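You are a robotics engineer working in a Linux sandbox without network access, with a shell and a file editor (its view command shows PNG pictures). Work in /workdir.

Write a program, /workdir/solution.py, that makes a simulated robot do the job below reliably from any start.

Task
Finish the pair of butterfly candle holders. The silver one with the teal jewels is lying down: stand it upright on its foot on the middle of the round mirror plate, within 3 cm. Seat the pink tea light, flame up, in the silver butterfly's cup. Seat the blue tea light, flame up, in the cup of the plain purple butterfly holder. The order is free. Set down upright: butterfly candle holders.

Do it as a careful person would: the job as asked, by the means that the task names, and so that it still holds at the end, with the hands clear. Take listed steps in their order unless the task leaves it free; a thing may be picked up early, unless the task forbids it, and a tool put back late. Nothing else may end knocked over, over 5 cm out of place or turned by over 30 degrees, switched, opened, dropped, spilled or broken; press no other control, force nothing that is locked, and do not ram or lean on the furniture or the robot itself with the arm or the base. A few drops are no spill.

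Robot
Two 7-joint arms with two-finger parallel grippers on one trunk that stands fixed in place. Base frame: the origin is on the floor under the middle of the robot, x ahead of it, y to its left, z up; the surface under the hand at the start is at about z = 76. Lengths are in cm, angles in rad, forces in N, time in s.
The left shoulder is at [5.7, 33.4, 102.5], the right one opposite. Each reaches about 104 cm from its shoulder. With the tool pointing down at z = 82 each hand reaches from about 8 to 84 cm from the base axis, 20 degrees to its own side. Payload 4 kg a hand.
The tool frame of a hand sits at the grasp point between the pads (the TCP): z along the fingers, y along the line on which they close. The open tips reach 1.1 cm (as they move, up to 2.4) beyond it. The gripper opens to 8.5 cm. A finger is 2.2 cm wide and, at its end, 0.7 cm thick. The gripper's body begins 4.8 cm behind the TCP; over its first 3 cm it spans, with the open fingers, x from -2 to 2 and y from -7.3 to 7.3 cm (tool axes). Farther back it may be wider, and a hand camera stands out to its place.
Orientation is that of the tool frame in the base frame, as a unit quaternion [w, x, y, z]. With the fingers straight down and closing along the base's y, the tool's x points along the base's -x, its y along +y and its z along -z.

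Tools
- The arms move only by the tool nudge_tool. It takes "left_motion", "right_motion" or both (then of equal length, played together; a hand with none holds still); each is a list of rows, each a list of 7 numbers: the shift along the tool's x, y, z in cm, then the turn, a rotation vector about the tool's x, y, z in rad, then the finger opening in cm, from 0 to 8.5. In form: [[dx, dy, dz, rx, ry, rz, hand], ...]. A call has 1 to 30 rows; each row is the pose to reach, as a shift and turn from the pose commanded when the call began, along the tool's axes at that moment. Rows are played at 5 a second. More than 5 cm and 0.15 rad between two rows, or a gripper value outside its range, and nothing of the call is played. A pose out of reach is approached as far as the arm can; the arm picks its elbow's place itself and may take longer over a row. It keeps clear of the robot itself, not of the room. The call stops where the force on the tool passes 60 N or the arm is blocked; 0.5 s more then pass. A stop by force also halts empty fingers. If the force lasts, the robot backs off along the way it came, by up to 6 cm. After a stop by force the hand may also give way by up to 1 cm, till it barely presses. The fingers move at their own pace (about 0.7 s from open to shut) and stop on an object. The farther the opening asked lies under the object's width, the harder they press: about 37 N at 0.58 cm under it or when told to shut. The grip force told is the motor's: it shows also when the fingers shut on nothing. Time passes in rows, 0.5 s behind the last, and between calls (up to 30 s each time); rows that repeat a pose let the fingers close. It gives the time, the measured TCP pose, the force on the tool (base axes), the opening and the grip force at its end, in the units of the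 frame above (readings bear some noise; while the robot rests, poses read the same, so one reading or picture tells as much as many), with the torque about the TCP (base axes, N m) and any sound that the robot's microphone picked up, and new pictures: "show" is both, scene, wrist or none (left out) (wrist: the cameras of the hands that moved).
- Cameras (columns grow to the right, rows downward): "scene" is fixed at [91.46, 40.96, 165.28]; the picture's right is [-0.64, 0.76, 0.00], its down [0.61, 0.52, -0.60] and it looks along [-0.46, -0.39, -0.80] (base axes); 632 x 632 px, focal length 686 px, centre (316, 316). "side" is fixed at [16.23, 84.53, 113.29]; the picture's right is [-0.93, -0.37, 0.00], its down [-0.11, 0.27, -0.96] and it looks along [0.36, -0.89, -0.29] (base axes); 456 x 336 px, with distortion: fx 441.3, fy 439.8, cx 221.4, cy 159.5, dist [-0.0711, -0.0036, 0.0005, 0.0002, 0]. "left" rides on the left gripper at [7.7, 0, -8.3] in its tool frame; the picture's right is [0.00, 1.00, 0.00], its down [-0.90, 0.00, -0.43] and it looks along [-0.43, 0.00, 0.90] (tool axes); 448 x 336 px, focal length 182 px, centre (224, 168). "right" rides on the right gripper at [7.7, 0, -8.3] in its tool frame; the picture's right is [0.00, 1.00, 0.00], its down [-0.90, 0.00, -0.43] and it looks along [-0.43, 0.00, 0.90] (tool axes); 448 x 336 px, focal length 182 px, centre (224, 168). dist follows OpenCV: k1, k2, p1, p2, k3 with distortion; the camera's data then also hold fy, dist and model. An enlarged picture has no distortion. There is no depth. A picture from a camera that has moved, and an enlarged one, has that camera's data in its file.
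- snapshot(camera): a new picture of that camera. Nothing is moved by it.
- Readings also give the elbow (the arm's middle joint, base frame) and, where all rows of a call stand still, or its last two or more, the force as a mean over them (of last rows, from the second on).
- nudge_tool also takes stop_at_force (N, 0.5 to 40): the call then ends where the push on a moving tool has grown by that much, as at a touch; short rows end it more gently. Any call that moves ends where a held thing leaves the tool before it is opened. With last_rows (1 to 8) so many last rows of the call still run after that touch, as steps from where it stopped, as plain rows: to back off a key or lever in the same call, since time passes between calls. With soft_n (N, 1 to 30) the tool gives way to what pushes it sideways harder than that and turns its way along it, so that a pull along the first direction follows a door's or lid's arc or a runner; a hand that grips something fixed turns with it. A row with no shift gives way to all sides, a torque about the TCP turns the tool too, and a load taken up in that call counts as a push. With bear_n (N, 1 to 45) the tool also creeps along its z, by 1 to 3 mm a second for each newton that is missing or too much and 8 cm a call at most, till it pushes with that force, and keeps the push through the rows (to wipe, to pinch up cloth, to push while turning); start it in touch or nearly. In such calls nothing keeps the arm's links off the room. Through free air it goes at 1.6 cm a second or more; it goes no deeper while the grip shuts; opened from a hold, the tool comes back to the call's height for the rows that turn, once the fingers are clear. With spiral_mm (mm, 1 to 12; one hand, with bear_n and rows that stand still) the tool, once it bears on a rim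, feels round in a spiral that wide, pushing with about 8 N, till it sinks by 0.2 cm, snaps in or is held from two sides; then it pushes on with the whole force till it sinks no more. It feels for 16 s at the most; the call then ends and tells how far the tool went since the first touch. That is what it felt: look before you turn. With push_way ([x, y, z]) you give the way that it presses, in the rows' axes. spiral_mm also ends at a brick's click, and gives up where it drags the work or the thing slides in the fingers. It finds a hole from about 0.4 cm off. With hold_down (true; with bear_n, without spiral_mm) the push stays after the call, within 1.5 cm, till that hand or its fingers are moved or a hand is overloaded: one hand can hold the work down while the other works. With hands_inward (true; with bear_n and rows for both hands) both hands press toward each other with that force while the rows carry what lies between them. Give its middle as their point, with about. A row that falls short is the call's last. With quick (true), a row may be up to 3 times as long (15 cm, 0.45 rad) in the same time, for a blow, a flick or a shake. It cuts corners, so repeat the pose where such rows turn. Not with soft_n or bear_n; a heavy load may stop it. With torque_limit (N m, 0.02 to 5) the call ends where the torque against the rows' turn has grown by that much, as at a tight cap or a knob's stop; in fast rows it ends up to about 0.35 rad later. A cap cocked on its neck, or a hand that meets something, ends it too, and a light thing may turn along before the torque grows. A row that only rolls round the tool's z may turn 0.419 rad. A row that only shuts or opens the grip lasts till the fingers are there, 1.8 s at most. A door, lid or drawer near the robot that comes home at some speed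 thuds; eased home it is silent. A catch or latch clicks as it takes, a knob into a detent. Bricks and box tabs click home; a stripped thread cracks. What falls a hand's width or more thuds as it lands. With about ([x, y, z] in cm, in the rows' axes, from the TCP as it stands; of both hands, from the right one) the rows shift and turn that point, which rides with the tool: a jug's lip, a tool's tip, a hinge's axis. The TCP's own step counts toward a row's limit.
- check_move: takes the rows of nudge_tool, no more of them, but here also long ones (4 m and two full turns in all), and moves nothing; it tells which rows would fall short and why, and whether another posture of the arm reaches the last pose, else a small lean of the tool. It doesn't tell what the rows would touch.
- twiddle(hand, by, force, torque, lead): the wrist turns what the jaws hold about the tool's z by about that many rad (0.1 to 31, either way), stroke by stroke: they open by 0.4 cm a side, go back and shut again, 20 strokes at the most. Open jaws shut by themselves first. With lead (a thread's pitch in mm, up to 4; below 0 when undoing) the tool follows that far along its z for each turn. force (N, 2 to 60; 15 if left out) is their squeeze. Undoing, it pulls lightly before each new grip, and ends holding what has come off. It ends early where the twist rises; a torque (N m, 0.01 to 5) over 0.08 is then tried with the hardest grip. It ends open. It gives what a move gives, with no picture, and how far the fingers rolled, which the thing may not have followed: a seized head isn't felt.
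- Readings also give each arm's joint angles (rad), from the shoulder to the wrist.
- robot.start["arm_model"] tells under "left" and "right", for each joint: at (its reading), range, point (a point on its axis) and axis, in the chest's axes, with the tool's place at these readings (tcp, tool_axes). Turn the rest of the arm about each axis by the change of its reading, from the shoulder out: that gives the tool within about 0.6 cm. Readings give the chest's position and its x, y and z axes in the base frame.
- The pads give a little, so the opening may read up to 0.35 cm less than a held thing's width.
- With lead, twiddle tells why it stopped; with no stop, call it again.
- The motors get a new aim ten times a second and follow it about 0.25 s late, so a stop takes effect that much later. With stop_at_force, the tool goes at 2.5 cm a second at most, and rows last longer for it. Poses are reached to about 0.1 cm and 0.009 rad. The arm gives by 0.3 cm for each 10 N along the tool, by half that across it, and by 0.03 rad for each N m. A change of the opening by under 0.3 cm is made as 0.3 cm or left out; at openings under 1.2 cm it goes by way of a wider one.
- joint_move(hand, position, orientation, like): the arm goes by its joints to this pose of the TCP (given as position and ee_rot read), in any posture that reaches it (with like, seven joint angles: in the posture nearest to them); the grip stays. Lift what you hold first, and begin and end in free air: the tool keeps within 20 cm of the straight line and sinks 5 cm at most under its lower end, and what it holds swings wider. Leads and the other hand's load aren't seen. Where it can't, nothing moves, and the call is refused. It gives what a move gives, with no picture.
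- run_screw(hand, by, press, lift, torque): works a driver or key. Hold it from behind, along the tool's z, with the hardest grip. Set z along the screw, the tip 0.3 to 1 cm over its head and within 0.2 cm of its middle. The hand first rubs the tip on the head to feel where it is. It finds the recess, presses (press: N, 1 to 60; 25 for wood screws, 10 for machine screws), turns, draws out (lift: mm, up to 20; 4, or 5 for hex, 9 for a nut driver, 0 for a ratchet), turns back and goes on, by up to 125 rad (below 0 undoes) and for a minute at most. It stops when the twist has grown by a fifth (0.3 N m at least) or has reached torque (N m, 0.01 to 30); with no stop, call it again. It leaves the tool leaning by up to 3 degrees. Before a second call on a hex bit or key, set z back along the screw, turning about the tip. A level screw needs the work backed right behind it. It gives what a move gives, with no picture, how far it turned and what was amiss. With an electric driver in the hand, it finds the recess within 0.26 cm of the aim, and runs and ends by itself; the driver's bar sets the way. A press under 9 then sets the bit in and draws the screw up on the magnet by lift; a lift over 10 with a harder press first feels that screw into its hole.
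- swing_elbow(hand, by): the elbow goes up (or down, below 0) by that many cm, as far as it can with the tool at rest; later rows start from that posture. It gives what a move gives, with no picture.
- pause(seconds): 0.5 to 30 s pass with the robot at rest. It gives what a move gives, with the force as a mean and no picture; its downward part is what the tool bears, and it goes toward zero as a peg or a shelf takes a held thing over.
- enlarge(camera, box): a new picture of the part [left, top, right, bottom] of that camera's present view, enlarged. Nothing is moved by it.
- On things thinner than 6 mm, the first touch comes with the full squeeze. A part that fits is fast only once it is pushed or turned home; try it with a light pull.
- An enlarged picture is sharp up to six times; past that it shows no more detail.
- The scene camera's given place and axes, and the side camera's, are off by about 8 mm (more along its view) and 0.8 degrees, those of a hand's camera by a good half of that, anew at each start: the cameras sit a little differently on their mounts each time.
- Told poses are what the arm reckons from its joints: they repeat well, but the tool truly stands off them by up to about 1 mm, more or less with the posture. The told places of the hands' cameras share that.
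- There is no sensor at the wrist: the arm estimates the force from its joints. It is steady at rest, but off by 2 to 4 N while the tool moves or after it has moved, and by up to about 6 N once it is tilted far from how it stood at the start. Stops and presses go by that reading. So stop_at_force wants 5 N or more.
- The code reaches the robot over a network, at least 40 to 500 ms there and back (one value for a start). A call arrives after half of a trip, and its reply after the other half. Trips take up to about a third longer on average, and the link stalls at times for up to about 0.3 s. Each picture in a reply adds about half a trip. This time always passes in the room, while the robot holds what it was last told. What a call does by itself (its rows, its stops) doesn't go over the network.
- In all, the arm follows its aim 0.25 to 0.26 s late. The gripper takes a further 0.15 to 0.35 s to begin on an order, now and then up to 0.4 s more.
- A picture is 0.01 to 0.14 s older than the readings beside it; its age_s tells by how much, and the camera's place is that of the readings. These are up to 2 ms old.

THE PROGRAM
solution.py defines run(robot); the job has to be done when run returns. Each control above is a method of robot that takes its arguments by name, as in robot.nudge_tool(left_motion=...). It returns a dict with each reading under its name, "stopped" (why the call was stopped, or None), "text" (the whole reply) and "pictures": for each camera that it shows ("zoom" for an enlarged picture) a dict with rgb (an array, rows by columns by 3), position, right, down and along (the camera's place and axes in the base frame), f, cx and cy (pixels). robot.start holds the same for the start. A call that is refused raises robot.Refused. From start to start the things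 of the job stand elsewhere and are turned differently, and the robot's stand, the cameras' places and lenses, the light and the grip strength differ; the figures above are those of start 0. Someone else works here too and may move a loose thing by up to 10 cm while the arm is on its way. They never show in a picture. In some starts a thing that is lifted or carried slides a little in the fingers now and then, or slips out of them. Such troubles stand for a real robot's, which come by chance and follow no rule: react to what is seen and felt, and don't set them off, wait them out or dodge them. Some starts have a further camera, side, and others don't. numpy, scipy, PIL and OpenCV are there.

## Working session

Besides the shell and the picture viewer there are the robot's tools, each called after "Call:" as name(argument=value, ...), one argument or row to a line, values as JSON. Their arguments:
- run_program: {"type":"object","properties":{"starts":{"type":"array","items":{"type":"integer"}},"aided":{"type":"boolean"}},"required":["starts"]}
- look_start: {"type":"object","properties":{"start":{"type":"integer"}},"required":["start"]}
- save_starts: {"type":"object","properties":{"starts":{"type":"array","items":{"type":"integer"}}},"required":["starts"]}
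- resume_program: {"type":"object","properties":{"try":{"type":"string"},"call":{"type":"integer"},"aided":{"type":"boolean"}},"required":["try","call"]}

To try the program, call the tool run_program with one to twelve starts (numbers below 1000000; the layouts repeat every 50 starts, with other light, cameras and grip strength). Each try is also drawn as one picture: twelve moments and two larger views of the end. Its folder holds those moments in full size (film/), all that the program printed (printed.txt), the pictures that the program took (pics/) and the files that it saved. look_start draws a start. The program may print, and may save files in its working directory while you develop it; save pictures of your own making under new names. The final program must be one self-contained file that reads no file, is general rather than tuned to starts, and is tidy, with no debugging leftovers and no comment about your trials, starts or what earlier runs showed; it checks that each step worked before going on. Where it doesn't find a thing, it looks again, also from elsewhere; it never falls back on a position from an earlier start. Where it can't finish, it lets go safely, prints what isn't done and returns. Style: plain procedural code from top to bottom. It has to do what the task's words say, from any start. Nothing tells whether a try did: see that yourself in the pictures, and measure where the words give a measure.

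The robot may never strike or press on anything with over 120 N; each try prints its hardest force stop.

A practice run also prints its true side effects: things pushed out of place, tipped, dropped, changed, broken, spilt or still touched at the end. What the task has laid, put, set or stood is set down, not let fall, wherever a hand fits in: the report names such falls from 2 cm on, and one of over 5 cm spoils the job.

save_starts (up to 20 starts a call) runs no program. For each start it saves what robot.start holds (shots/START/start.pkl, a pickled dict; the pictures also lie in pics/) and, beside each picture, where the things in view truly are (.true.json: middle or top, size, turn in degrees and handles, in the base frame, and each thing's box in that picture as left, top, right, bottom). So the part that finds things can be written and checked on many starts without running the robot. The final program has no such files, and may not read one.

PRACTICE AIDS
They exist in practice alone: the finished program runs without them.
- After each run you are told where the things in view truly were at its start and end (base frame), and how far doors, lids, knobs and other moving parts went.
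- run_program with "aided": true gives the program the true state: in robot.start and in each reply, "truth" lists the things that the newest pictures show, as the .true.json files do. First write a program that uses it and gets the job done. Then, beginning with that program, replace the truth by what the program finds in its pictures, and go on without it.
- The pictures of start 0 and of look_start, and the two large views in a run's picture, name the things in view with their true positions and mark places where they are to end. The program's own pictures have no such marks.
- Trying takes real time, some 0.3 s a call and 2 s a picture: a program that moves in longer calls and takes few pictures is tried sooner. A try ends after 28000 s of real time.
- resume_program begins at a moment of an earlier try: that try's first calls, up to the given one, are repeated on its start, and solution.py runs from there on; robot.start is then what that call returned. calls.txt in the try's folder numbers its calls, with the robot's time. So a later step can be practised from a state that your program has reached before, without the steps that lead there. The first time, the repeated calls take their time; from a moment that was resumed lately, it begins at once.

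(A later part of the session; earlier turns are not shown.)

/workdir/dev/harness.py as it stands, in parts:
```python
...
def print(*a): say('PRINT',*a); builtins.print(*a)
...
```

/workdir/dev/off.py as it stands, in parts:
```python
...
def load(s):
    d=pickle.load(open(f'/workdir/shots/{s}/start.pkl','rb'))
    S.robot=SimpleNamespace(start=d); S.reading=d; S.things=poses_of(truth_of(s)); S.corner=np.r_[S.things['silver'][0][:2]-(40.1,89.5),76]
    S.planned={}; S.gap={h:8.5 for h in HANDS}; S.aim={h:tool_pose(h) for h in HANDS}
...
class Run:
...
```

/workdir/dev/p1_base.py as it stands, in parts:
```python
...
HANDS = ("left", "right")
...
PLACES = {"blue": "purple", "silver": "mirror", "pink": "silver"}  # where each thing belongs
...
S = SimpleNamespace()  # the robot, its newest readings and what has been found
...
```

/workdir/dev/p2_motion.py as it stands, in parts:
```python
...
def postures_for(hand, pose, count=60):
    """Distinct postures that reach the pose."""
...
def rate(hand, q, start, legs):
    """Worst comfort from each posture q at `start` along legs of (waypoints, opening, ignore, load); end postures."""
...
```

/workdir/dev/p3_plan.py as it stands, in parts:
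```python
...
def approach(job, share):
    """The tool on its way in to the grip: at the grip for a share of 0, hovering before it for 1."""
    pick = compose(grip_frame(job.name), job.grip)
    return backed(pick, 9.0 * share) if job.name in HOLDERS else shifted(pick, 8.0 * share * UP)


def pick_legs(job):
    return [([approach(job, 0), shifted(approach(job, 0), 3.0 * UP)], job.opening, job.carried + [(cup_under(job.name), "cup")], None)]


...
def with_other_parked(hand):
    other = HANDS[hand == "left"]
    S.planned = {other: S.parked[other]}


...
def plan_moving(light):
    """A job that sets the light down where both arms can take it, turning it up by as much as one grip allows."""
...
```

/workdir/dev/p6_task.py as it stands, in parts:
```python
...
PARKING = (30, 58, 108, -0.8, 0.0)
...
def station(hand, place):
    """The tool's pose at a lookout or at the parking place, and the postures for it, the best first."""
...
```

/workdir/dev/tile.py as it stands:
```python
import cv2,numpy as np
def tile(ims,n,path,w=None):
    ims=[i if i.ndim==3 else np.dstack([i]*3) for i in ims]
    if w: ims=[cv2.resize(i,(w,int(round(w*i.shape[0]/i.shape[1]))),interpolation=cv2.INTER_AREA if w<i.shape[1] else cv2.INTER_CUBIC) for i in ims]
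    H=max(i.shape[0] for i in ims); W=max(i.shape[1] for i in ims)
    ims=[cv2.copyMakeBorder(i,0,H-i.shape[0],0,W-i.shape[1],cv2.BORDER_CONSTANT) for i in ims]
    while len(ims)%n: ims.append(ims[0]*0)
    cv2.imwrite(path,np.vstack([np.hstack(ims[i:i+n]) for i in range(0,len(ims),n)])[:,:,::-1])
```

```bash
cd /workdir; cat dev/p2_motion.py; cat dev/p5_find.py
```

```text
# ---------------------------------------------------------------- kinematics and clearance

# Balls (x, y, z, radius) that cover the hand, in the tool frame; the fingers are added by opening.
HAND_BALLS = np.array(
    [(0, 0, z, 4.3) for z in (-26, -21, -16.5, -12.5)]
    + [(8.2, 0, -9.6, 2.0), (5, 0, -11.3, 1.2), (-4.3, 0, -9.8, 2.3)]
    + [(x, side * y, z, r) for side in (1, -1) for x, y, z, r in
       ((5.5, 2.5, -15.5, 2.8), (0, 1.8, -7, 2.5), (0, 5.6, -7.3, 1.8))])
# Boxes (low corner, high corner) of the trunk: its beam, its pole and the two arm mounts.
TRUNK_BOXES = np.array([[(-7, -48, 60), (17, 48, 74)], [(-10, -4, 74), (-1, 4, 200)],
                        [(1, 28, 74), (11, 38, 107)], [(1, -38, 74), (11, -28, 107)]], float)
# Boxes to keep out of, from the table's near right corner: the glue gun, its stick, the lamp, the trays,
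# the sponge, the stamp with its pad, the bowl and the jars along the back.
TABLE_BOXES = np.array([[(30, 43.1, 0), (37, 48.1, 13)], [(37, 43.8, 0), (46, 50.3, 13)],
                        [(26.5, 43.8, 10.5), (31, 46.3, 12)], [(33.5, 29.8, 38.5), (90, 48.8, 43)],
                        [(25, 8, 0), (50, 36, 2.5)], [(26, 143, 0), (38, 160, 4)], [(38, 126, 0), (52, 160, 9)],
                        [(45, 111, 0), (52, 123, 10)], [(52, 0, 0), (90, 160, 16)]], float)


def forward(hand, q):
    """TCP, tool rotation, joint places and joint axes for an array of postures."""
    model = S.robot.start["arm_model"][hand]
    chest = np.array(S.robot.start["chest position"])
    R, t = np.tile(np.eye(3), (len(q), 1, 1)), np.zeros((len(q), 3))
    places, axes = [], []
    for i in range(7):
        axis, point = unit(np.array(model["axis"][i])), chest + model["point"][i]
        places.append(R @ point + t)
        axes.append(R @ axis)
        K, angle = np.cross(np.eye(3), axis), (q[:, i] - model["at"][i])[:, None, None]
        R = R @ (np.eye(3) + np.sin(angle) * K + (1 - np.cos(angle)) * (K @ K))
        t = places[-1] - R @ point
    return R @ (chest + model["tcp"]) + t, R @ np.transpose(model["tool_axes"]), np.stack(places, 1), np.stack(axes, 1)


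def joint_range(hand):
    return np.transpose(S.robot.start["arm_model"][hand]["range"])


def step_toward(hand, q, p, R, damping):
    """One least-motion step of the postures q toward the poses (p, R), and how far off they were."""
    tcp, tool, places, axes = forward(hand, q)
    error = np.hstack([(p - tcp) / 50, rotvec(R @ tool.transpose(0, 2, 1))])
    J = np.concatenate([np.cross(axes, tcp[:, None] - places) / 50, axes], 2)
    move = (J @ np.linalg.solve(J.transpose(0, 2, 1) @ J + damping * np.eye(6), error[..., None]))[..., 0]
    move /= np.maximum(1, np.abs(move).max(1, keepdims=True) / 0.6)
    return np.clip(q + move, *joint_range(hand)), np.linalg.norm(error, axis=1)


def finger_balls(gap):
    half = gap / 2
    return np.array([(0, side * y, z, r) for side in (1, -1) for y, z, r in
                     ((0.3 * gap + 3.9, -4, 1.7), (half + 1, -2, 1.5), (half + 0.5, 0.3, 1.1))])


def arm_balls(hand, q, gap, load=None):
    """Centres and radii of balls that cover the arm, the hand and the points `load` in the tool frame."""
    tcp, tool, places, _ = forward(hand, q)
    upper = places[:, 1, None] + np.linspace(0.4, 1, 5)[:, None] * (places[:, 3, None] - places[:, 1, None])
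    fore = places[:, 3, None] + np.linspace(0.2, 1, 5)[:, None] * (places[:, 5, None] - places[:, 3, None])
    local = np.vstack([HAND_BALLS, finger_balls(gap)])
    if load is not None:
        local = np.vstack([local, np.column_stack([load, np.full(len(load), 0.2)])])
    centres = np.concatenate([upper, fore, tcp[:, None] + local[:, :3] @ tool.transpose(0, 2, 1)], 1)
    return centres, np.r_[[5.5] * 4, 6.5, [5.2] * 5, local[:, 3]]


def box_distance(points, box):
    outside = np.maximum(box[0] - points, points - box[1])
    return np.linalg.norm(np.maximum(outside, 0), axis=-1) + np.minimum(outside.max(-1), 0)


def thing_points(ignore):
    """Points on the loose things but those named; of a holder named as (name, "cup") the wings still count."""
    clouds = [apply(pose, WING_CLOUD if (name, "cup") in ignore else cloud_of(name))
              for name, pose in S.things.items() if name not in ("mirror", *ignore)]
    return np.vstack(clouds + [np.zeros((1, 3))])


def comfort(hand, q, gap, ignore=(), load=None):
    """For each posture: 1 where it is well clear of everything and of the joints' ends, below 0 where it collides."""
    centres, radii = arm_balls(hand, q, gap, load)
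    other = HANDS[hand == "left"]
    other_centres, other_radii = arm_balls(other, S.planned.get(other, joints(other))[None], OPEN)
    bulk = 10 + len(HAND_BALLS)
    room = np.where(centres[:, :bulk, 0] > S.corner[0] - 8, centres[:, :bulk, 2] - TABLE_Z - radii[:bulk], 9)
    gaps = [room[:, :10] / 6, room[:, 10:] / 2, (centres[:, bulk:, 2] - TABLE_Z) / 0.2 + 1]
    gaps += [(box_distance(centres, S.corner + box) - radii) / 2.5 for box in TABLE_BOXES]
    gaps += [(box_distance(centres[:, 4:], box) - radii[4:]) / 5 for box in TRUNK_BOXES]
    gaps.append((cKDTree(thing_points(ignore)).query(centres, distance_upper_bound=14)[0] - radii)
                / np.where(np.arange(len(radii)) < 10, 5, 2.5))
    gaps.append((cKDTree(other_centres[0]).query(centres)[0] - other_radii.max() - radii) / 6)
    own = np.linalg.norm(centres[:, :4, None] - centres[:, None, 10:bulk], axis=-1).min(1)
    gaps.append((own - 5.5 - radii[10:bulk]) / 4)
    low, high = joint_range(hand)
    gaps.append(np.minimum(q - low, high - q) / 0.25)
    return np.minimum(np.hstack(gaps).min(1), 1)


def postures_for(hand, pose, count=60):
    """Distinct postures that reach the pose."""
    q = np.random.default_rng(0).uniform(*joint_range(hand), (count, 7)) * (0.5, 0.5, 0.7, 1, 0.7, 1, 1)
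    q[:, 1] = np.abs(q[:, 1])
    q[0] = joints(hand)
    for damping in [0.02] * 14 + [1e-4] * 8:
        q, error = step_toward(hand, q, *pose, damping)
    q = q[error < 0.005]
    return q[np.unique(np.round(q / 0.35), axis=0, return_index=True)[1]]


def follow(hand, q, poses):
    """The postures that the arm passes from each q along the poses, and whether it keeps up with ease."""
    path, ease = [], np.ones(len(q))
    for pose in poses:
        last = q
        for _ in range(3):
            q, error = step_toward(hand, q, *pose, 1e-4)
        ease = np.minimum(ease, np.minimum(2.5 - np.abs(q - last).max(1) / 0.25, 2 - error / 0.01))
        path.append(q)
        if ease.max() < 0:
            break
    return np.stack(path, 1), np.maximum(ease, -1)


def rate(hand, q, start, legs):
    """Worst comfort from each posture q at `start` along legs of (waypoints, opening, ignore, load); end postures."""
    score = np.ones(len(q))
    for waypoints, gap, ignore, load in legs:
        if not (score > 0).any():
            break
        path, ease = follow(hand, q, [start] + steps_along(start, waypoints, 3.0, 0.15))
        score = np.minimum(score, ease)
        alive = score > 0
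        if alive.any():
            clear = comfort(hand, path[alive].reshape(-1, 7), gap, ignore, load)
            score[alive] = np.minimum(score[alive], clear.reshape(alive.sum(), -1).min(1))
        q, start = path[:, -1], waypoints[-1]
    return score, q


def best_posture(hand, start, legs):
    """The posture at `start` from which the legs are best driven; None if there is none."""
    q = postures_for(hand, start)
    score = rate(hand, q, start, legs)[0]
    if score.max(initial=-9) < 0.1:
        return None
    return q[np.argmax(np.minimum(score, 0.6) - 0.05 * np.linalg.norm(q - joints(hand), axis=1))]


# ---------------------------------------------------------------- motion

def joints(hand):
    return np.array(S.reading[hand + "_joint angles"], float)


def tool_pose(hand, reading=None):
    reading = reading or S.reading
    w, x, y, z = reading[hand + "_ee_rot"]
    return np.array(reading[hand + "_position"], float), Rotation.from_quat([x, y, z, w]).as_matrix()


def note_reading(hand, reading, aim):
    """Keep the readings and the pose that the hand was last told; return why it stopped, if it did."""
    S.reading = reading
    actual = tool_pose(hand)
    reached = np.linalg.norm(actual[0] - aim[0]) < 0.4 and np.linalg.norm(rotvec(actual[1].T @ aim[1])) < 0.03
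    S.aim[hand] = aim if reached and not reading["stopped"] else actual
    return reading["stopped"]


def move(hand, waypoints, gap=None, step=3.0, swing=0.1, **options):
    """Drive the tool along straight lines through the waypoints; return why it stopped, if it did."""
    if gap is not None:
        S.gap[hand] = gap
    poses = steps_along(S.aim[hand], waypoints, step, swing)
    for first in range(0, len(poses), 30):
        chunk, back = poses[first:first + 30], invert(S.aim[hand])
        local = [compose(back, pose) for pose in chunk]
        rows = [np.r_[p, rotvec(R), S.gap[hand]].tolist() for p, R in local]
        try:
            stopped = note_reading(hand, S.robot.nudge_tool(**{hand + "_motion": rows}, **options), chunk[-1])
        except S.robot.Refused as refusal:
            return str(refusal)
        if stopped:
            return stopped
        if np.linalg.norm(S.aim[hand][0] - chunk[-1][0]) > 1.5:
            return "out of reach"
    return None


def glide(hand, waypoints, **options):
    """A move that has to get through."""
    stopped = move(hand, waypoints, **options)
    if stopped:
        raise Setback(f"the {hand} arm stopped: {stopped}")


def set_fingers(hand, gap):
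    """Open or shut the fingers where the tool stands; return their opening."""
    move(hand, [S.aim[hand]] * 3, gap)
    return S.reading[hand + "_finger_gap"]


def joint_route(hand, goal, ignore=(), load=None):
    """Postures on a clear way from the present one to the goal, by one or two stops; None if none is found."""
    start, share = joints(hand), np.linspace(0, 1, 13)[1:, None]

    def legs(a, b):
        """The postures between pairs of ends, each leg's least comfort, and its liking."""
        a, b = np.broadcast_arrays(a, b)
        ways = a[:, None] + share * (b - a)[:, None]
        clear = comfort(hand, ways.reshape(-1, 7), S.gap[hand], ignore, load).reshape(len(ways), -1)
        tcp = forward(hand, ways.reshape(-1, 7))[0].reshape(len(ways), -1, 3)
        length = np.linalg.norm(np.diff(tcp, axis=1), axis=2).sum(1)
        shunned = (cKDTree(S.refused).query(tcp)[0] < 18).mean(1)
        return ways, clear.min(1), 0.5 * clear.mean(1) - 3 * shunned - 0.002 * length - 0.05 * np.linalg.norm(b - a, axis=1)

    needed = min(0.25, comfort(hand, np.array([start, goal]), S.gap[hand], ignore, load).min() - 0.05)
    spread = S.rng.normal(size=(200, 7)) * S.rng.uniform(0.05, 0.7, (200, 1))
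    stops = start + S.rng.uniform(0, 1, (200, 1)) * (goal - start) + spread
    low, high = joint_range(hand)
    stops = np.vstack([(start + goal) / 2, np.clip(stops, low + (0.3, 0.3, 0.3, 0.7, 0.3, 0.3, 0.3), high - 0.3)])
    (out, out_clear, out_liking), (home, home_clear, home_liking) = legs(start, stops), legs(stops, goal)
    clear = np.minimum(out_clear, home_clear)
    best = np.argmax(clear + out_liking + home_liking - 9 * (clear < needed))
    if clear[best] >= needed:
        return np.vstack([start, out[best], home[best]])
    first, last = (np.argsort(-np.minimum(c, needed) - 0.01 * S.rng.random(len(c)))[:20] for c in (out_clear, home_clear))
    first, last = np.repeat(first, 20), np.tile(last, 20)
    middle, clear, liking = legs(stops[first], stops[last])
    clear = np.minimum(clear, np.minimum(out_clear[first], home_clear[last]))
    best = np.argmax(clear + liking + out_liking[first] + home_liking[last] - 9 * (clear < needed))
    return np.vstack([start, out[first[best]], middle[best], home[last[best]]]) if clear[best] >= needed else None


def drive(hand, route, pose):
    """Take the arm through the postures of the route, the last of which has the tool at `pose`; False if it declines."""
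    tcp, tool, _, _ = forward(hand, route)
    at = 0
    while at < len(route) - 1:
        to = at + 1
        while to < len(route) - 1:
            line = np.linspace(route[at], route[to + 1], to + 2 - at)
            chord = np.linspace(tcp[at], tcp[to + 1], to + 2 - at)
            if (np.abs(line - route[at:to + 2]).max() > 0.05 or np.abs(route[to + 1] - route[at]).max() > 2.0
                    or np.linalg.norm(chord - tcp[at:to + 2], axis=1).max() > 4.0):
                break
            to += 1
        aim = pose if to == len(route) - 1 else (tcp[to], tool[to])
        x, y, z, w = Rotation.from_matrix(aim[1]).as_quat().tolist()
        try:
            reading = S.robot.joint_move(hand=hand, position=aim[0].tolist(), orientation=[w, x, y, z],
                                         like=route[to].tolist())
        except S.robot.Refused:
            S.refused.append(aim[0])
            return False
        if note_reading(hand, reading, aim):
            raise Setback(f"the {hand} arm stopped: {reading['stopped']}")
        at = to
    return True


def travel(hand, goal, pose, ignore=(), load=None):
    """Take the arm by its joints to the posture `goal`, which has the tool at `pose`; whether a way was found."""
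    for _ in range(4):
        route = joint_route(hand, goal, ignore, load)
        if route is None or drive(hand, route, pose):
            return route is not None
    return False



# ---------------------------------------------------------------- finding the things

SURE, PLAIN = 0.3, 0.4  # so much of its outline has to be borne out for a thing to count as seen, and as plainly seen
# How a thing can lie on a flat top, as the direction in its own frame that points up.
LIGHT_RESTS = unit(np.array([(0, 0, 1), (-1, 0, 0), (-0.748, 0, -0.664)], float))
HOLDER_RESTS = unit(np.array([(0, 0, 1), (0, -0.9205, -0.3907), (0, 0.987, -0.16),
                              (0.776, -0.628, 0.051), (-0.776, -0.628, 0.051)], float))


def calibrate(hand, reading):
    """Find the colour of the light and, from the open fingers, how the hand's camera truly sits."""
    rgb = reading["pictures"][hand]["rgb"].reshape(-1, 3).astype(float)
    white = np.median(rgb[(rgb.mean(1) > np.median(rgb.mean(1))) & (rgb.max(1) < 250)], axis=0)
    told = compose(invert(tool_pose(hand, reading)), told_pose(reading["pictures"][hand]))
    S.cameras[hand] = SimpleNamespace(white=white / white[1], told=told, mount=told)
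    view = view_of(reading, hand, hand)
    rough = likely_poses(view, "hand", hand_shape, [view.tool], shifts_within(2.2, 0.16, 3), 3)[0]
    seen, share = fit(view, "hand", hand_shape, rough, freedom_of([0.4] * 3, [0.005] * 3), 9, view.pose[0])
    if share > SURE:
        S.cameras[hand].mount = compose(invert(seen), view.pose)


def snapshot(hand):
    return view_of({**S.reading, **S.robot.snapshot(camera=hand)}, hand, hand)


def close_up(hand, place, radius):
    """An enlarged view of what lies within the radius round the place."""
    whole = S.robot.start["pictures"][hand]
    size = np.array(whole["rgb"].shape[1::-1])
    view = SimpleNamespace(pose=compose(tool_pose(hand), S.cameras[hand].mount), f=whole["f"],
                           centre=np.array([whole["cx"], whole["cy"]]))
    half = size / 2 * np.clip(2 * radius * pixels_per_cm(view, place) / size[1], 1 / 6, 1)
    centre = np.clip(project(view, place), half, size - half)
    box = np.r_[centre - half, centre + half].round().astype(int).tolist()
    return view_of({**S.reading, **S.robot.enlarge(camera=hand, box=box)}, "zoom", hand)


def rests_of(name):
    return LIGHT_RESTS if name in LIGHTS else HOLDER_RESTS[:1 if name == "mirror" else None]


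def resting(name, up, heading, place):
    """The pose of the thing with the direction `up` of its frame pointing up and its middle over the place."""
    R = turn("z", heading) @ rotmat(np.cross(up, UP) / np.sinc(np.arccos(up[2]) / np.pi))
    origin = np.r_[(place - middle_of(name, (np.zeros(3), R)))[:2], TABLE_Z]
    if name == "mirror":
        return origin, R
    if "mirror" in S.things and np.linalg.norm(origin - S.things["mirror"][0]) < MIRROR_RADIUS - 1:
        origin[2] += MIRROR_HEIGHT
    if name in LIGHTS and cup_near(place, 1.2):
        origin[2] = cup_of(S.things[cup_near(place, 1.2)])[2]
    return origin - (cloud_of(name) @ R[2]).min() * UP, R


def nearest_rest(name, pose):
    """The pose in which the thing would lie flat that is most like this one."""
    if name in LIGHTS:
        up = LIGHT_RESTS[np.abs(np.arccos(LIGHT_RESTS[:, 2]) - tilt_of(pose)).argmin()]
        return resting(name, up, heading_of(pose[1][:, 2]) * (up[2] < 1), middle_of(name, pose))
    up = rests_of(name)[(rests_of(name) @ pose[1][2]).argmax()]
    spin = pose[1] @ resting(name, up, 0, pose[0])[1].T
    return resting(name, up, np.arctan2(spin[1, 0] - spin[0, 1], spin[0, 0] + spin[1, 1]), middle_of(name, pose))


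def possible(name, pose):
    """Nothing is sunk into the table or stands on its head, and no light hangs flame down in a cup."""
    in_cup = name in LIGHTS and cup_near(middle_of(name, pose), CUP_RADIUS)
    return apply(pose, cloud_of(name))[:, 2].min() > TABLE_Z - 0.8 and tilt_of(pose) < (1.9 if in_cup else 2.6)


def refine(view, name, pose, reach):
    """Fit a roughly known pose, as lying flat unless the picture clearly says otherwise; the pose and its share."""
    shape, pivot = shape_of(name), middle_of(name, pose)
    reach = max(reach * pixels_per_cm(view, pivot), 5)
    flat, share = fit(view, name, shape, nearest_rest(name, pose), freedom_of([0.4, 0.4, 0.06], [0.004, 0.004, 0.08]), reach, pivot)
    share *= possible(name, flat)
    if name != "mirror" and share < 0.6:
        free, free_share = fit(view, name, shape, pose, freedom_of([0.4] * 3, [0.12] * 3), 1.5 * reach, pivot)
        if free_share > share + 0.1 and possible(name, free):
            return free, free_share
    return flat, share


def track(view, name, reach):
    """The pose and the share of a thing that should lie within `reach` of where it was last seen."""
    pose, scale = S.things[name], pixels_per_cm(view, S.things[name][0])
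    step = max(reach / 12, 1 / scale)
    rough = likely_poses(view, name, shape_of(name), [pose], shifts_within(reach, step), 1 + step * scale)[0]
    return refine(view, name, rough, 0.3)


def search(view, name, place, reach):
    """The pose and the share of a thing that lies somehow within `reach` of the place, and mostly in sight."""
    scale, best = pixels_per_cm(view, place), (None, 0.0)
    step = max(reach / 18, 1.5 / scale)
    for rank, up in enumerate(rests_of(name)):
        unusual = 0.08 * (rank > (name == "silver"))
        count = 48 if name in HOLDERS else 1 if up[2] == 1 else 24
        poses = [resting(name, up, 2 * np.pi * k / count, place) for k in range(count)]
        for rough in likely_poses(view, name, shape_of(name), poses, shifts_within(reach, step), 1 + 0.5 * step * scale):
            pose, share = refine(view, name, rough, 0.6)
            share = share * min(in_sight(view, apply(pose, cloud_of(name))).mean() / 0.9, 1) - unusual
            best = (pose, share) if share > best[1] else best
        if best[1] > PLAIN + 0.05:
            break
    return best


def on_table(view, pixels, height):
    """Where the pixels' rays meet the level `height` over the table."""
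    rays = np.column_stack([(pixels - view.centre) / view.f, np.ones(len(pixels))]) @ view.pose[1].T
    return view.pose[0] + rays * (TABLE_Z + height - view.pose[0][2]) / np.minimum(rays[:, 2:], -0.05)


def colour_places(view, name):
    """(Liking, place) for the patches of the thing's colour within the arms' reach."""
    height, size = (4.0, 3.0) if name in HOLDERS else (1.5, 1.3)
    grid = np.dstack(np.meshgrid(np.arange(-3, 54, 0.5), np.arange(0, 160, 0.5), [height])) + S.corner
    density = cv2.GaussianBlur(sample(tint_map(view, name), project(view, grid)), (0, 0), 2 * size)
    peaks = (density == ndimage.maximum_filter(density, 15)) & (density > (0.01 if name == "silver" else 0.12))
    peaks &= np.min([box_distance(grid - height * UP, S.corner + box) for box in TABLE_BOXES[:-1]], axis=0) > 0
    around = cv2.GaussianBlur(density, (0, 0), 4 * size)
    return list(zip((density - around)[peaks], grid[peaks]))


def mirror_places(view):
    """(Liking, place) for the circles of the mirror's size."""
    tiles = [(S.corner + (x, y, 0), np.eye(3)) for x in (10, 22, 34) for y in range(30, 130, 12)]
    tiles = [tile for tile in tiles if in_sight(view, tile[0])]
    poses = likely_poses(view, "mirror", shape_of("mirror"), tiles, shifts_within(6.5, 0.3), 1) if tiles else []
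    return [(share, pose[0]) for pose, share in (refine(view, "mirror", pose, 0.5) for pose in poses)]


def best_hands(views, place):
    """The hands whose cameras have the place in sight, the nearer one first."""
    views = [view for view in views if in_sight(view, place + circle(2.0, count=6)).all()]
    return [view.hand for view in sorted(views, key=lambda view: np.linalg.norm(view.pose[0] - place))]


def find(name, views):
    """Look for the thing where it was last seen, then wherever something like it shows; its likeliest pose and its share."""
    radius = {"mirror": 9.0, "purple": 11.0, "silver": 11.0}.get(name, 4.5)
    places, best = [], (None, 0.0)
    if name in S.things:
        places.append(middle_of(name, S.things[name]))
        for hand in best_hands(views, places[0]) if name not in S.doubted else ():
            view = close_up(hand, places[0], radius)
            reach = 0.8 * pixels_per_cm(view, places[0])
            share = fit(view, name, shape_of(name), S.things[name], freedom_of([0.25] * 3), reach)[1]
            share += 0.06 * (name not in LIGHTS)
            best = (S.things[name], share) if share > best[1] else best
            if best[1] > PLAIN:
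                return best
    likely = [entry for view in views for entry in (mirror_places(view) if name == "mirror" else colour_places(view, name))]
    for _, place in sorted(likely, key=lambda entry: -entry[0]):
        if all(np.linalg.norm((place - other)[:2]) > 0.35 * radius for other in places):
            places.append(place)
    for place in places[:6]:
        reach = {"silver": 10.0, "purple": 5.0}.get(name, 2.5)
        for hand in best_hands(views, place):
            pose, share = search(close_up(hand, place, radius + 0.4 * reach), name, place, reach)
            share -= 0.08 * (name in S.things and np.linalg.norm(place - places[0]) > (30 if name in LIGHTS else 16))
            best = (pose, share) if share > best[1] else best
            if best[1] > PLAIN:
                return best
    return best


def find_table(view):
    """Find the table's near right corner, which tells where the fixed things on it stand."""
    rough = likely_poses(view, "table", table_shape, [(S.corner, np.eye(3))], shifts_within(18, 0.3), 1)[0]
    pose, share = fit(view, "table", table_shape, rough, freedom_of([1, 1, 0], [0, 0, 0.005]), 5)
    found = share > 0.25
    if found:
        S.corner = pose[0]
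    return found
```

```bash
cd /workdir; cat dev/harness.py | head -120; cat dev/build.sh; cat dev/x_block.py; cat dev/x_drop.py; tail -60 runs/027_start42/log.txt | cut -c1-220
```

```text
# ======== practice harness
import pickle, builtins, time as _time
np.set_printoptions(precision=2,suppress=True,linewidth=170)
NAMES={'silver':'jewelled butterfly candle holder','purple':'plain butterfly candle holder','mirror':'mirror candle plate','pink':'pink battery tea light','blue':'blue battery tea light'}
H=SimpleNamespace(truth={},log=[],tag='',fresh=set())
def poses_of(truth):
    T={t['name']:t for t in truth if 'centre' in t}; out={}
    for k,n in NAMES.items():
        if n not in T: continue
        t=T[n]; R=Rotation.from_euler('ZX',[t['yaw'],-t['tilt']],degrees=True).as_matrix()
        out[k]=(np.array(t['centre'])-R[:,2]*{'silver':5.35,'purple':5.35,'mirror':0.15}.get(k,1.85),R)
    return out
def say(*a):
    with open('log.txt','a') as f: builtins.print('%4.0f'%S.reading['time_s'],*a,file=f)
def print(*a): say('PRINT',*a); builtins.print(*a)
def err(name,pose):
    if name not in H.truth or pose is None: return ''
    t=H.truth[name]; d=middle_of(name,pose)-middle_of(name,t)
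    a=np.degrees(np.linalg.norm(rotvec(pose[1]@t[1].T)) if name in HOLDERS else np.arccos(np.clip(pose[1][:,2]@t[1][:,2],-1,1)))
    return 'err %s %.1fdeg%s'%(d,a,' BAD' if np.linalg.norm(d)>0.9 or a>7 else '')+('' if name in H.fresh else ' (stale)')
def wrap(fname,after=None,before=None):
    f=globals()[fname]
    def g(*a,**k):
        if before: before(*a,**k)
        r=f(*a,**k)
        if after: after(r,*a,**k)
        return r
    globals()[fname]=g
def _view(v,reading,key,hand):
    tr=poses_of(reading.get('truth',[])); H.truth.update(tr); H.fresh=set(tr); v.index=len(H.log)
    p=dict(reading['pictures'][key]); p['rgb']=cv2.imencode('.png',p['rgb'])[1]
    H.log.append(dict(hand=hand,pic=p,gap=v.gap,tool=tool_pose(hand,reading),truth=dict(H.truth),fresh=H.fresh,things=dict(S.things),held=S.held,corner=S.corner,calls=[],q={h:reading[h+'_joint angles'] for h in HANDS},raw=[t for t in reading.get('truth',[]) if t['name'] in NAMES.values()]))
wrap('view_of',_view)
def _rec(kind):
    def f(r,view,name,*a):
        H.log[view.index]['calls'].append((kind,name,a,r)); say('   ',kind,name,view.hand[0],'#%d'%view.index,'share %.2f'%r[1],err(name,r[0]))
    return f
wrap('track',_rec('track')); wrap('search',_rec('search'))
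wrap('find',lambda r,name,views:say('  find',name,'True' if r[1]>PLAIN else 'weak' if r[1]>SURE else 'False','%.2f'%r[1],*((middle_of(name,r[0]),'tilt %.2f'%tilt_of(r[0]),err(name,r[0])) if r[0] else ())))
wrap('find_table',lambda r,v:say('  table',r,S.corner,S.corner[:2]-(H.truth['silver'][0][:2]-(40.1,89.5)) if 'silver' in H.truth else ''))
wrap('calibrate',lambda r,h,rd:say('calib',h,S.cameras[h].mount[0]-S.cameras[h].told[0]))
def _hold(r,job,view):
    H.log[view.index]['calls'].append(('hold',job.name,(job.grip,job.width),job.held)); g=invert(job.grip)
    say('    hold',job.name,'#%d'%view.index,'gap',view.gap,S.reading[job.hand+'_grip_force'],job.held[0]-g[0],np.degrees(rotvec(job.held[1]@g[1].T)),err(job.name,S.things[job.name]))
wrap('measure_hold',_hold)
wrap('transfer',before=lambda j:say('JOB',j.name,j.hand,'into',j.into,'score %.2f chain %.2f cost %.2f'%(j.score,j.chain,j.cost),'goal',j.goal[0],round(np.degrees(heading_of(j.goal[1][:,1]))),'cpu %.0f'%_time.process_time()))
wrap('let_go',before=lambda j:say('  let go at',tool_pose(j.hand)[0]-put_pose(j)[0],S.reading['stopped']))
wrap('set_aside',before=lambda j:say('  SET ASIDE'))
wrap('drive',before=lambda h,r,p:S.held and say('  BY JOINTS',len(r)))
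wrap('joint_route',lambda r,h,g,*a:r is None and say('  NO ROUTE',h,joints(h).tolist(),g.tolist()))
wrap('move',lambda r,h,*a,**k:r and say('    stop',h,r[:90],tool_pose(h)[0],S.reading[h+'_force']))
_ch=check_hold
def check_hold(job):
    try: _ch(job)
    except Setback:
        say('  HOLD FAILED gap',S.reading[job.hand+'_finger_gap'],'force',S.reading[job.hand+'_grip_force'],'tool',tool_pose(job.hand)[0],S.reading['text'][-200:].replace(chr(10),' ')); snapshot(job.hand); raise
_run=run
class Spy:
    def __init__(s,r): s.r=r
    def __getattr__(s,k): return getattr(s.r,k)
    def joint_move(s,**k):
        try:
            w,x,y,z=k['orientation']; R=Rotation.from_quat([x,y,z,w]).as_matrix()
            with open('jm.txt','a') as f: builtins.print(k['hand'],*np.round(k['position'],1),*np.round(R[:,2],2),*np.round(k['like'],2),file=f)
            return s.r.joint_move(**k)
        except s.r.Refused as e:
            say('  REFUSED',k['hand'],'from',joints(k['hand']).tolist(),'to',np.round(k['like'],3).tolist(),'other',joints(HANDS[k['hand']=='left']).tolist(),e); raise
def run(robot):
    robot=Spy(robot)
    try: _run(robot)
    except Exception:
        import traceback; say(traceback.format_exc()); raise
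    finally: say('END cpu %.0f'%_time.process_time()); pickle.dump(H.log,open('views.pkl','wb'))
#!/bin/bash
cd /workdir/dev
if [ "$1" = final ]; then cat p[1-6]_*.py | grep -v '# DEBUG' > ../solution.py; else cat p[1-6]_*.py harness.py $1 > ../solution.py; fi
python3 -m py_compile ../solution.py && wc -l ../solution.py

# ---- practice only: first stand the pink light on the mirror
_next=next_job; M=SimpleNamespace(done=False)
def next_job():
    if not M.done:
        M.done=True; say('  INJECTED BLOCK'); spot=S.things['mirror'][0]+(1.5,1,0)
        return choose([new_job('pink',h,light_grip(a,0),resting('pink',LIGHT_RESTS[0],0,spot),0) for h in HANDS for a in (0,1.57,3.14,4.7)])
    return _next()

# ---- practice only: let go of the held thing at a chosen moment, to rehearse the recoveries
_move2=move; _carry2=carry; _seat2=seat
D=SimpleNamespace(rng=None,done={},job=None,phase=None)
def fake_slip(hand):
    say('  INJECTED DROP',S.held,D.phase,compose(tool_pose(hand),D.job.held)[0],'tilt %.2f'%tilt_of(compose(tool_pose(hand),D.job.held)))
    D.done[S.held]=D.done.get(S.held,0)+1; D.phase=None
    _move2(hand,[S.aim[hand]]*5,min(D.job.width+1.6,8.5)); _move2(hand,[shifted(S.aim[hand],1.0*UP)]*5,min(D.job.width+1.6,8.5)); 
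    if S.held in HOLDERS: _move2(hand,[shifted(backed(S.aim[hand],5),4*UP)])
    _move2(hand,[S.aim[hand]]*5,0)
    return 'the held thing left the tool (injected)'
def move(hand,waypoints,gap=None,**k):
    if S.held and D.phase=='carry' and len(waypoints)>3:
        poses=steps_along(S.aim[hand],waypoints,1.5,0.08); n=max(1,int(len(poses)*D.share))
        return _move2(hand,poses[:n],gap,**k) or fake_slip(hand)
    return _move2(hand,waypoints,gap,**k)
def carry(job):
    if D.rng is None: D.rng=np.random.default_rng(int(abs(S.robot.start['pictures']['left']['rgb'].astype(int).sum()))%100000+SEED)
    D.job=job; D.phase=None
    if D.done.get(job.name,0)<COUNT and MODES.get(job.name):
        D.phase=D.rng.choice(MODES[job.name]); D.share=D.rng.uniform(0.05,1)
    return _carry2(job)
def seat(job):
    if D.phase in ('rim','near'):
        a=D.rng.uniform(0,2*np.pi); r=D.rng.uniform(0.2,0.9); h=D.rng.uniform(1.9,5.5); off=r*np.array([np.cos(a),np.sin(a),0])
        if D.phase=='near': off=D.rng.uniform(1.2,4.5)*S.things[job.into][1][:,1]; h=5.5
        _move2(job.hand,[shifted(put_pose(job),off+h*UP)]); say('  offset',off,h)
        raise Setback(fake_slip(job.hand))
    return _seat2(job)
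 660   find mirror True 0.79 [49.34 -5.3  75.95] tilt 0.00 err [ 0.44  0.   -0.  ] 0.1deg (stale)
 660   find purple True 0.53 [ 49.4  -30.13  80.99] tilt 0.00 err [ 0.08 -0.1   0.14] 0.4deg
 660     search silver r #142 share 0.53 err [0.14 0.02 0.02] 0.2deg
 660   find silver True 0.53 [48.79 -4.15 81.17] tilt 0.00 err [0.14 0.02 0.02] 0.2deg
 660   find blue True 0.63 [ 51.36 -29.37  77.8 ] tilt 0.00 err [ 0.16 -0.07  0.25] 0.2deg
 660     search pink l #144 share 0.32 err [ 0.84  1.7  -0.05] 1.0deg BAD
 660     search pink r #145 share 0.47 err [ 0.91  1.25 -0.02] 179.6deg BAD
 660   find pink True 0.47 [57.77  9.29 77.88] tilt 1.57 err [ 0.91  1.25 -0.02] 179.6deg BAD
 660 PRINT Setback: nothing can be done with what is in view
 683   find mirror True 0.82 [49.34 -5.3  75.95] tilt 0.00 err [ 0.44  0.   -0.  ] 0.1deg
 683   find purple True 0.58 [ 49.4  -30.13  80.99] tilt 0.00 err [ 0.08 -0.1   0.14] 0.4deg
 683     search silver r #150 share 0.56 err [ 0.16 -0.1  -0.01] 0.5deg
 683   find silver True 0.56 [48.81 -4.28 81.14] tilt 0.01 err [ 0.16 -0.1  -0.01] 0.5deg
 683   find blue True 0.70 [ 51.36 -29.37  77.8 ] tilt 0.00 err [ 0.16 -0.07  0.25] 0.2deg
 683     search pink l #152 share 0.36 err [ 0.58  1.16 -0.02] 179.7deg BAD
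 683     search pink r #153 share 0.50 err [0.89 1.05 0.01] 179.4deg BAD
 683   find pink True 0.50 [57.76  9.09 77.91] tilt 1.57 err [0.89 1.05 0.01] 179.4deg BAD
 683 PRINT Setback: nothing can be done with what is in view
 707   find mirror True 0.62 [49.34 -5.3  75.95] tilt 0.00 err [ 0.44  0.   -0.  ] 0.1deg (stale)
 707   find purple True 0.53 [ 49.4  -30.13  80.99] tilt 0.00 err [ 0.08 -0.1   0.14] 0.4deg
 707   find silver False 0.00
 707   find blue True 0.69 [ 51.36 -29.37  77.8 ] tilt 0.00 err [ 0.16 -0.07  0.25] 0.2deg
 707     search pink l #159 share 0.07 err [19.23 12.98 -0.15] 56.9deg BAD
 707     search pink l #160 share 0.09 err [11.61 12.14 -0.7 ] 90.0deg BAD
 707   find pink False 0.09 [68.48 20.19 77.2 ] tilt 0.00 err [11.61 12.14 -0.7 ] 90.0deg BAD
 724     search silver r #163 share 0.54 err [ 0.07 -0.29  0.63] 0.5deg
 724   find silver True 0.54 [48.72 -4.46 81.78] tilt 0.01 err [ 0.07 -0.29  0.63] 0.5deg
 724     search pink l #164 share 0.35 err [ 0.6   1.2  -0.03] 179.2deg BAD
 724     search pink r #165 share 0.47 err [0.91 1.2  0.01] 179.1deg BAD
 724   find pink True 0.47 [57.78  9.24 77.91] tilt 1.57 err [0.91 1.2  0.01] 179.1deg BAD
 724 PRINT Setback: nothing can be done with what is in view
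 734   find mirror True 0.56 [49.34 -5.3  75.95] tilt 0.00 err [ 0.44  0.   -0.  ] 0.1deg
 734   find purple True 0.54 [ 49.4  -30.13  80.99] tilt 0.00 err [ 0.08 -0.1   0.14] 0.4deg
 734     search silver r #170 share 0.51 err [0.11 0.06 0.04] 0.9deg
 734   find silver True 0.51 [48.76 -4.12 81.19] tilt 0.01 err [0.11 0.06 0.04] 0.9deg
 734   find blue True 0.68 [ 51.36 -29.37  77.8 ] tilt 0.00 err [ 0.16 -0.07  0.25] 0.2deg
 734     search pink l #172 share 0.38 err [ 0.6   1.19 -0.03] 178.8deg BAD
 734     search pink r #173 share 0.49 err [0.91 1.19 0.02] 179.1deg BAD
 734   find pink True 0.49 [57.77  9.23 77.92] tilt 1.57 err [0.91 1.19 0.02] 179.1deg BAD
 734 PRINT Setback: nothing can be done with what is in view
 750   find mirror True 0.55 [49.34 -5.3  75.95] tilt 0.00 err [ 0.44  0.   -0.  ] 0.1deg (stale)
 750   find purple True 0.50 [ 49.4  -30.13  80.99] tilt 0.00 err [ 0.08 -0.1   0.14] 0.4deg
 750     search silver r #178 share 0.52 err [ 0.05 -0.25  0.42] 2.0deg
 750   find silver True 0.52 [48.7  -4.43 81.57] tilt 0.03 err [ 0.05 -0.25  0.42] 2.0deg
 750   find blue True 0.61 [ 51.36 -29.37  77.8 ] tilt 0.00 err [ 0.16 -0.07  0.25] 0.2deg
 750     search pink l #180 share 0.35 err [ 0.6   1.19 -0.05] 179.6deg BAD
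 750     search pink r #181 share 0.49 err [ 0.9   1.27 -0.03] 179.4deg BAD
 750   find pink True 0.49 [57.76  9.31 77.87] tilt 1.57 err [ 0.9   1.27 -0.03] 179.4deg BAD
 750 PRINT Setback: nothing can be done with what is in view
 773   find mirror True 0.83 [49.34 -5.3  75.95] tilt 0.00 err [ 0.44  0.   -0.  ] 0.1deg
 773   find purple True 0.58 [ 49.4  -30.13  80.99] tilt 0.00 err [ 0.08 -0.1   0.14] 0.4deg
 773     search silver r #186 share 0.55 err [ 0.17 -0.14 -0.02] 0.5deg
 773   find silver True 0.55 [48.82 -4.31 81.13] tilt 0.01 err [ 0.17 -0.14 -0.02] 0.5deg
 773   find blue True 0.69 [ 51.36 -29.37  77.8 ] tilt 0.00 err [ 0.16 -0.07  0.25] 0.2deg
 773     search pink l #188 share 0.36 err [ 0.57  1.16 -0.02] 179.7deg BAD
 773     search pink r #189 share 0.50 err [ 0.9  1.  -0. ] 179.5deg BAD
 773   find pink True 0.50 [57.76  9.05 77.9 ] tilt 1.57 err [ 0.9  1.  -0. ] 179.5deg BAD
 773 PRINT Setback: nothing can be done with what is in view
 773 PRINT Not done: the pink tea light is not in its place.
 773 END cpu 128
```

```bash
cd /workdir/dev; grep -n "JOB\|PRINT\|let go" ../runs/027_start42/log.txt | head -30 | cut -c1-200; cat > e15.py <<'E'
exec(open('off.py').read())
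load(42); r=Run('027_start42'); e=r.L[186]
S.things=dict(e['things']); S.corner=e['corner']; S.held=None; S.rng=np.random.default_rng(0); S.failures=dict.fromkeys(PLACES,0); S.refused=[np.zeros(3)]
S.reading=dict(S.reading)
for h in HANDS: S.reading[h+'_joint angles']=e['q'][h]
S.parked = {hand: station(hand, PARKING)[1][0] for hand in HANDS}
print(S.corner)
for k,p in S.things.items(): print(k,p[0],p[1][:,2],p[1][:,1])
_ch=choose
def choose(jobs):
    r=_ch(jobs)
    import collections
    seen=set()
    for j in jobs:
        key=(j.hand,j.grip[1].round(2).tobytes())
        if key in seen: continue
        seen.add(key)
        with_other_parked(j.hand); q=postures_for(j.hand,approach(j,1)); sc=rate(j.hand,q,approach(j,1),pick_legs(j))[0]
        print(j.hand,approach(j,0)[0],approach(j,0)[1][:,2],approach(j,0)[1][:,0],len(q),sc.max(initial=-9),j.score)
    return r
print(plan_moving('pink'))
E
python3 e15.py
```

```text
15:  10 JOB pink left into None score 1.00 chain 1.00 cost 0.00 goal [50.84 -4.3  76.3 ] 90 cpu 12
18:  71 PRINT Setback: the pink tea light is not where it was
27:  93 JOB blue right into purple score 0.93 chain 0.97 cost 0.00 goal [ 51.51 -29.12  76.4 ] -126 cpu 19
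36: 178   let go at [ 0.04 -0.03  1.1 ] None
44: 203 JOB silver right into None score 0.81 chain 0.81 cost 0.00 goal [49.34 -5.3  76.25] -60 cpu 28
50: 270   let go at [0.02 0.03 0.16] stopped in row 7 (right hand): the force on the tool changed by as much as was asked; the commanded pose now lies on the row's line, as far along as the tool got
57: 290 JOB pink right into silver score 1.00 chain 1.00 cost 0.01 goal [49.71 -5.89 76.75] -150 cpu 36
62: 353 PRINT Setback: the right arm stopped: stopped in row 16 (right hand): the held thing left the tool; the commanded pose is now the measured one
71: 366 JOB pink left into None score 1.00 chain 1.00 cost 0.00 goal [57.74 10.02 77.82] -32 cpu 47
77: 430   let go at [-0.01  0.11  0.  ] stopped in row 8 (left hand): the force on the tool changed by as much as was asked; the commanded pose now lies on the row's line, as far along as the tool got
84: 459 PRINT Setback: nothing can be done with what is in view
93: 480 PRINT Setback: nothing can be done with what is in view
106: 533 PRINT Setback: nothing can be done with what is in view
115: 541 PRINT Setback: nothing can be done with what is in view
124: 558 PRINT Setback: nothing can be done with what is in view
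133: 590 PRINT Setback: nothing can be done with what is in view
149: 633 PRINT Setback: nothing can be done with what is in view
158: 642 PRINT Setback: nothing can be done with what is in view
167: 660 PRINT Setback: nothing can be done with what is in view
176: 683 PRINT Setback: nothing can be done with what is in view
189: 724 PRINT Setback: nothing can be done with what is in view
198: 734 PRINT Setback: nothing can be done with what is in view
207: 750 PRINT Setback: nothing can be done with what is in view
216: 773 PRINT Setback: nothing can be done with what is in view
217: 773 PRINT Not done: the pink tea light is not in its place.
[ 40.11 -84.72  76.  ]
mirror [49.34 -5.3  75.95] [0. 0. 1.] [-0.  1. -0.]
purple [ 50.6  -29.61  76.19] [-0.  0.  1.] [0.92 0.4  0.  ]
silver [49.4  -5.39 76.75] [-0.01 -0.03  1.  ] [ 0.51 -0.86 -0.02]
blue [ 51.36 -29.37  76.6 ] [-0. -0.  1.] [0. 1. 0.]
pink [58.39 10.33 77.87] [-0.52 -0.85 -0.  ] [ 0.85 -0.52  0.  ]
left [57.03  8.12 79.2 ] [ 0.42  0.68 -0.6 ] [-0.32 -0.51 -0.8 ] 33 -0.8920229303061639 -0.8920229303061639
left [57.1   8.24 79.45] [ 0.37  0.59 -0.72] [-0.38 -0.61 -0.7 ] 33 -0.6581004823770287 -0.6581004823770287
left [57.19  8.38 79.66] [ 0.31  0.5  -0.81] [-0.43 -0.69 -0.58] 27 -0.5690166654679439 -0.5690166654679439
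left [57.03  8.12 79.2 ] [ 0.42  0.68 -0.6 ] [0.32 0.51 0.8 ] 27 -0.8113647997005217 -0.8113647997005217
left [57.1   8.24 79.45] [ 0.37  0.59 -0.72] [0.38 0.61 0.7 ] 29 -0.2959254850863777 -0.2959254850863777
left [57.19  8.38 79.66] [ 0.31  0.5  -0.81] [0.43 0.69 0.58] 31 0.26587966171505356 -0.3689764806214626
right [57.03  8.12 79.2 ] [ 0.42  0.68 -0.6 ] [-0.32 -0.51 -0.8 ] 42 -0.5334015628033093 -0.5334015628033093
right [57.1   8.24 79.45] [ 0.37  0.59 -0.72] [-0.38 -0.61 -0.7 ] 35 -0.69132067868825 -0.69132067868825
right [57.19  8.38 79.66] [ 0.31  0.5  -0.81] [-0.43 -0.69 -0.58] 36 -0.5627771389575664 -0.5627771389575664
right [57.03  8.12 79.2 ] [ 0.42  0.68 -0.6 ] [0.32 0.51 0.8 ] 33 -0.5050402766499218 -0.5050402766499218
right [57.1   8.24 79.45] [ 0.37  0.59 -0.72] [0.38 0.61 0.7 ] 30 -0.14583341995927945 -0.14583341995927945
right [57.19  8.38 79.66] [ 0.31  0.5  -0.81] [0.43 0.69 0.58] 31 0.2658407426129017 -9.0
None
```

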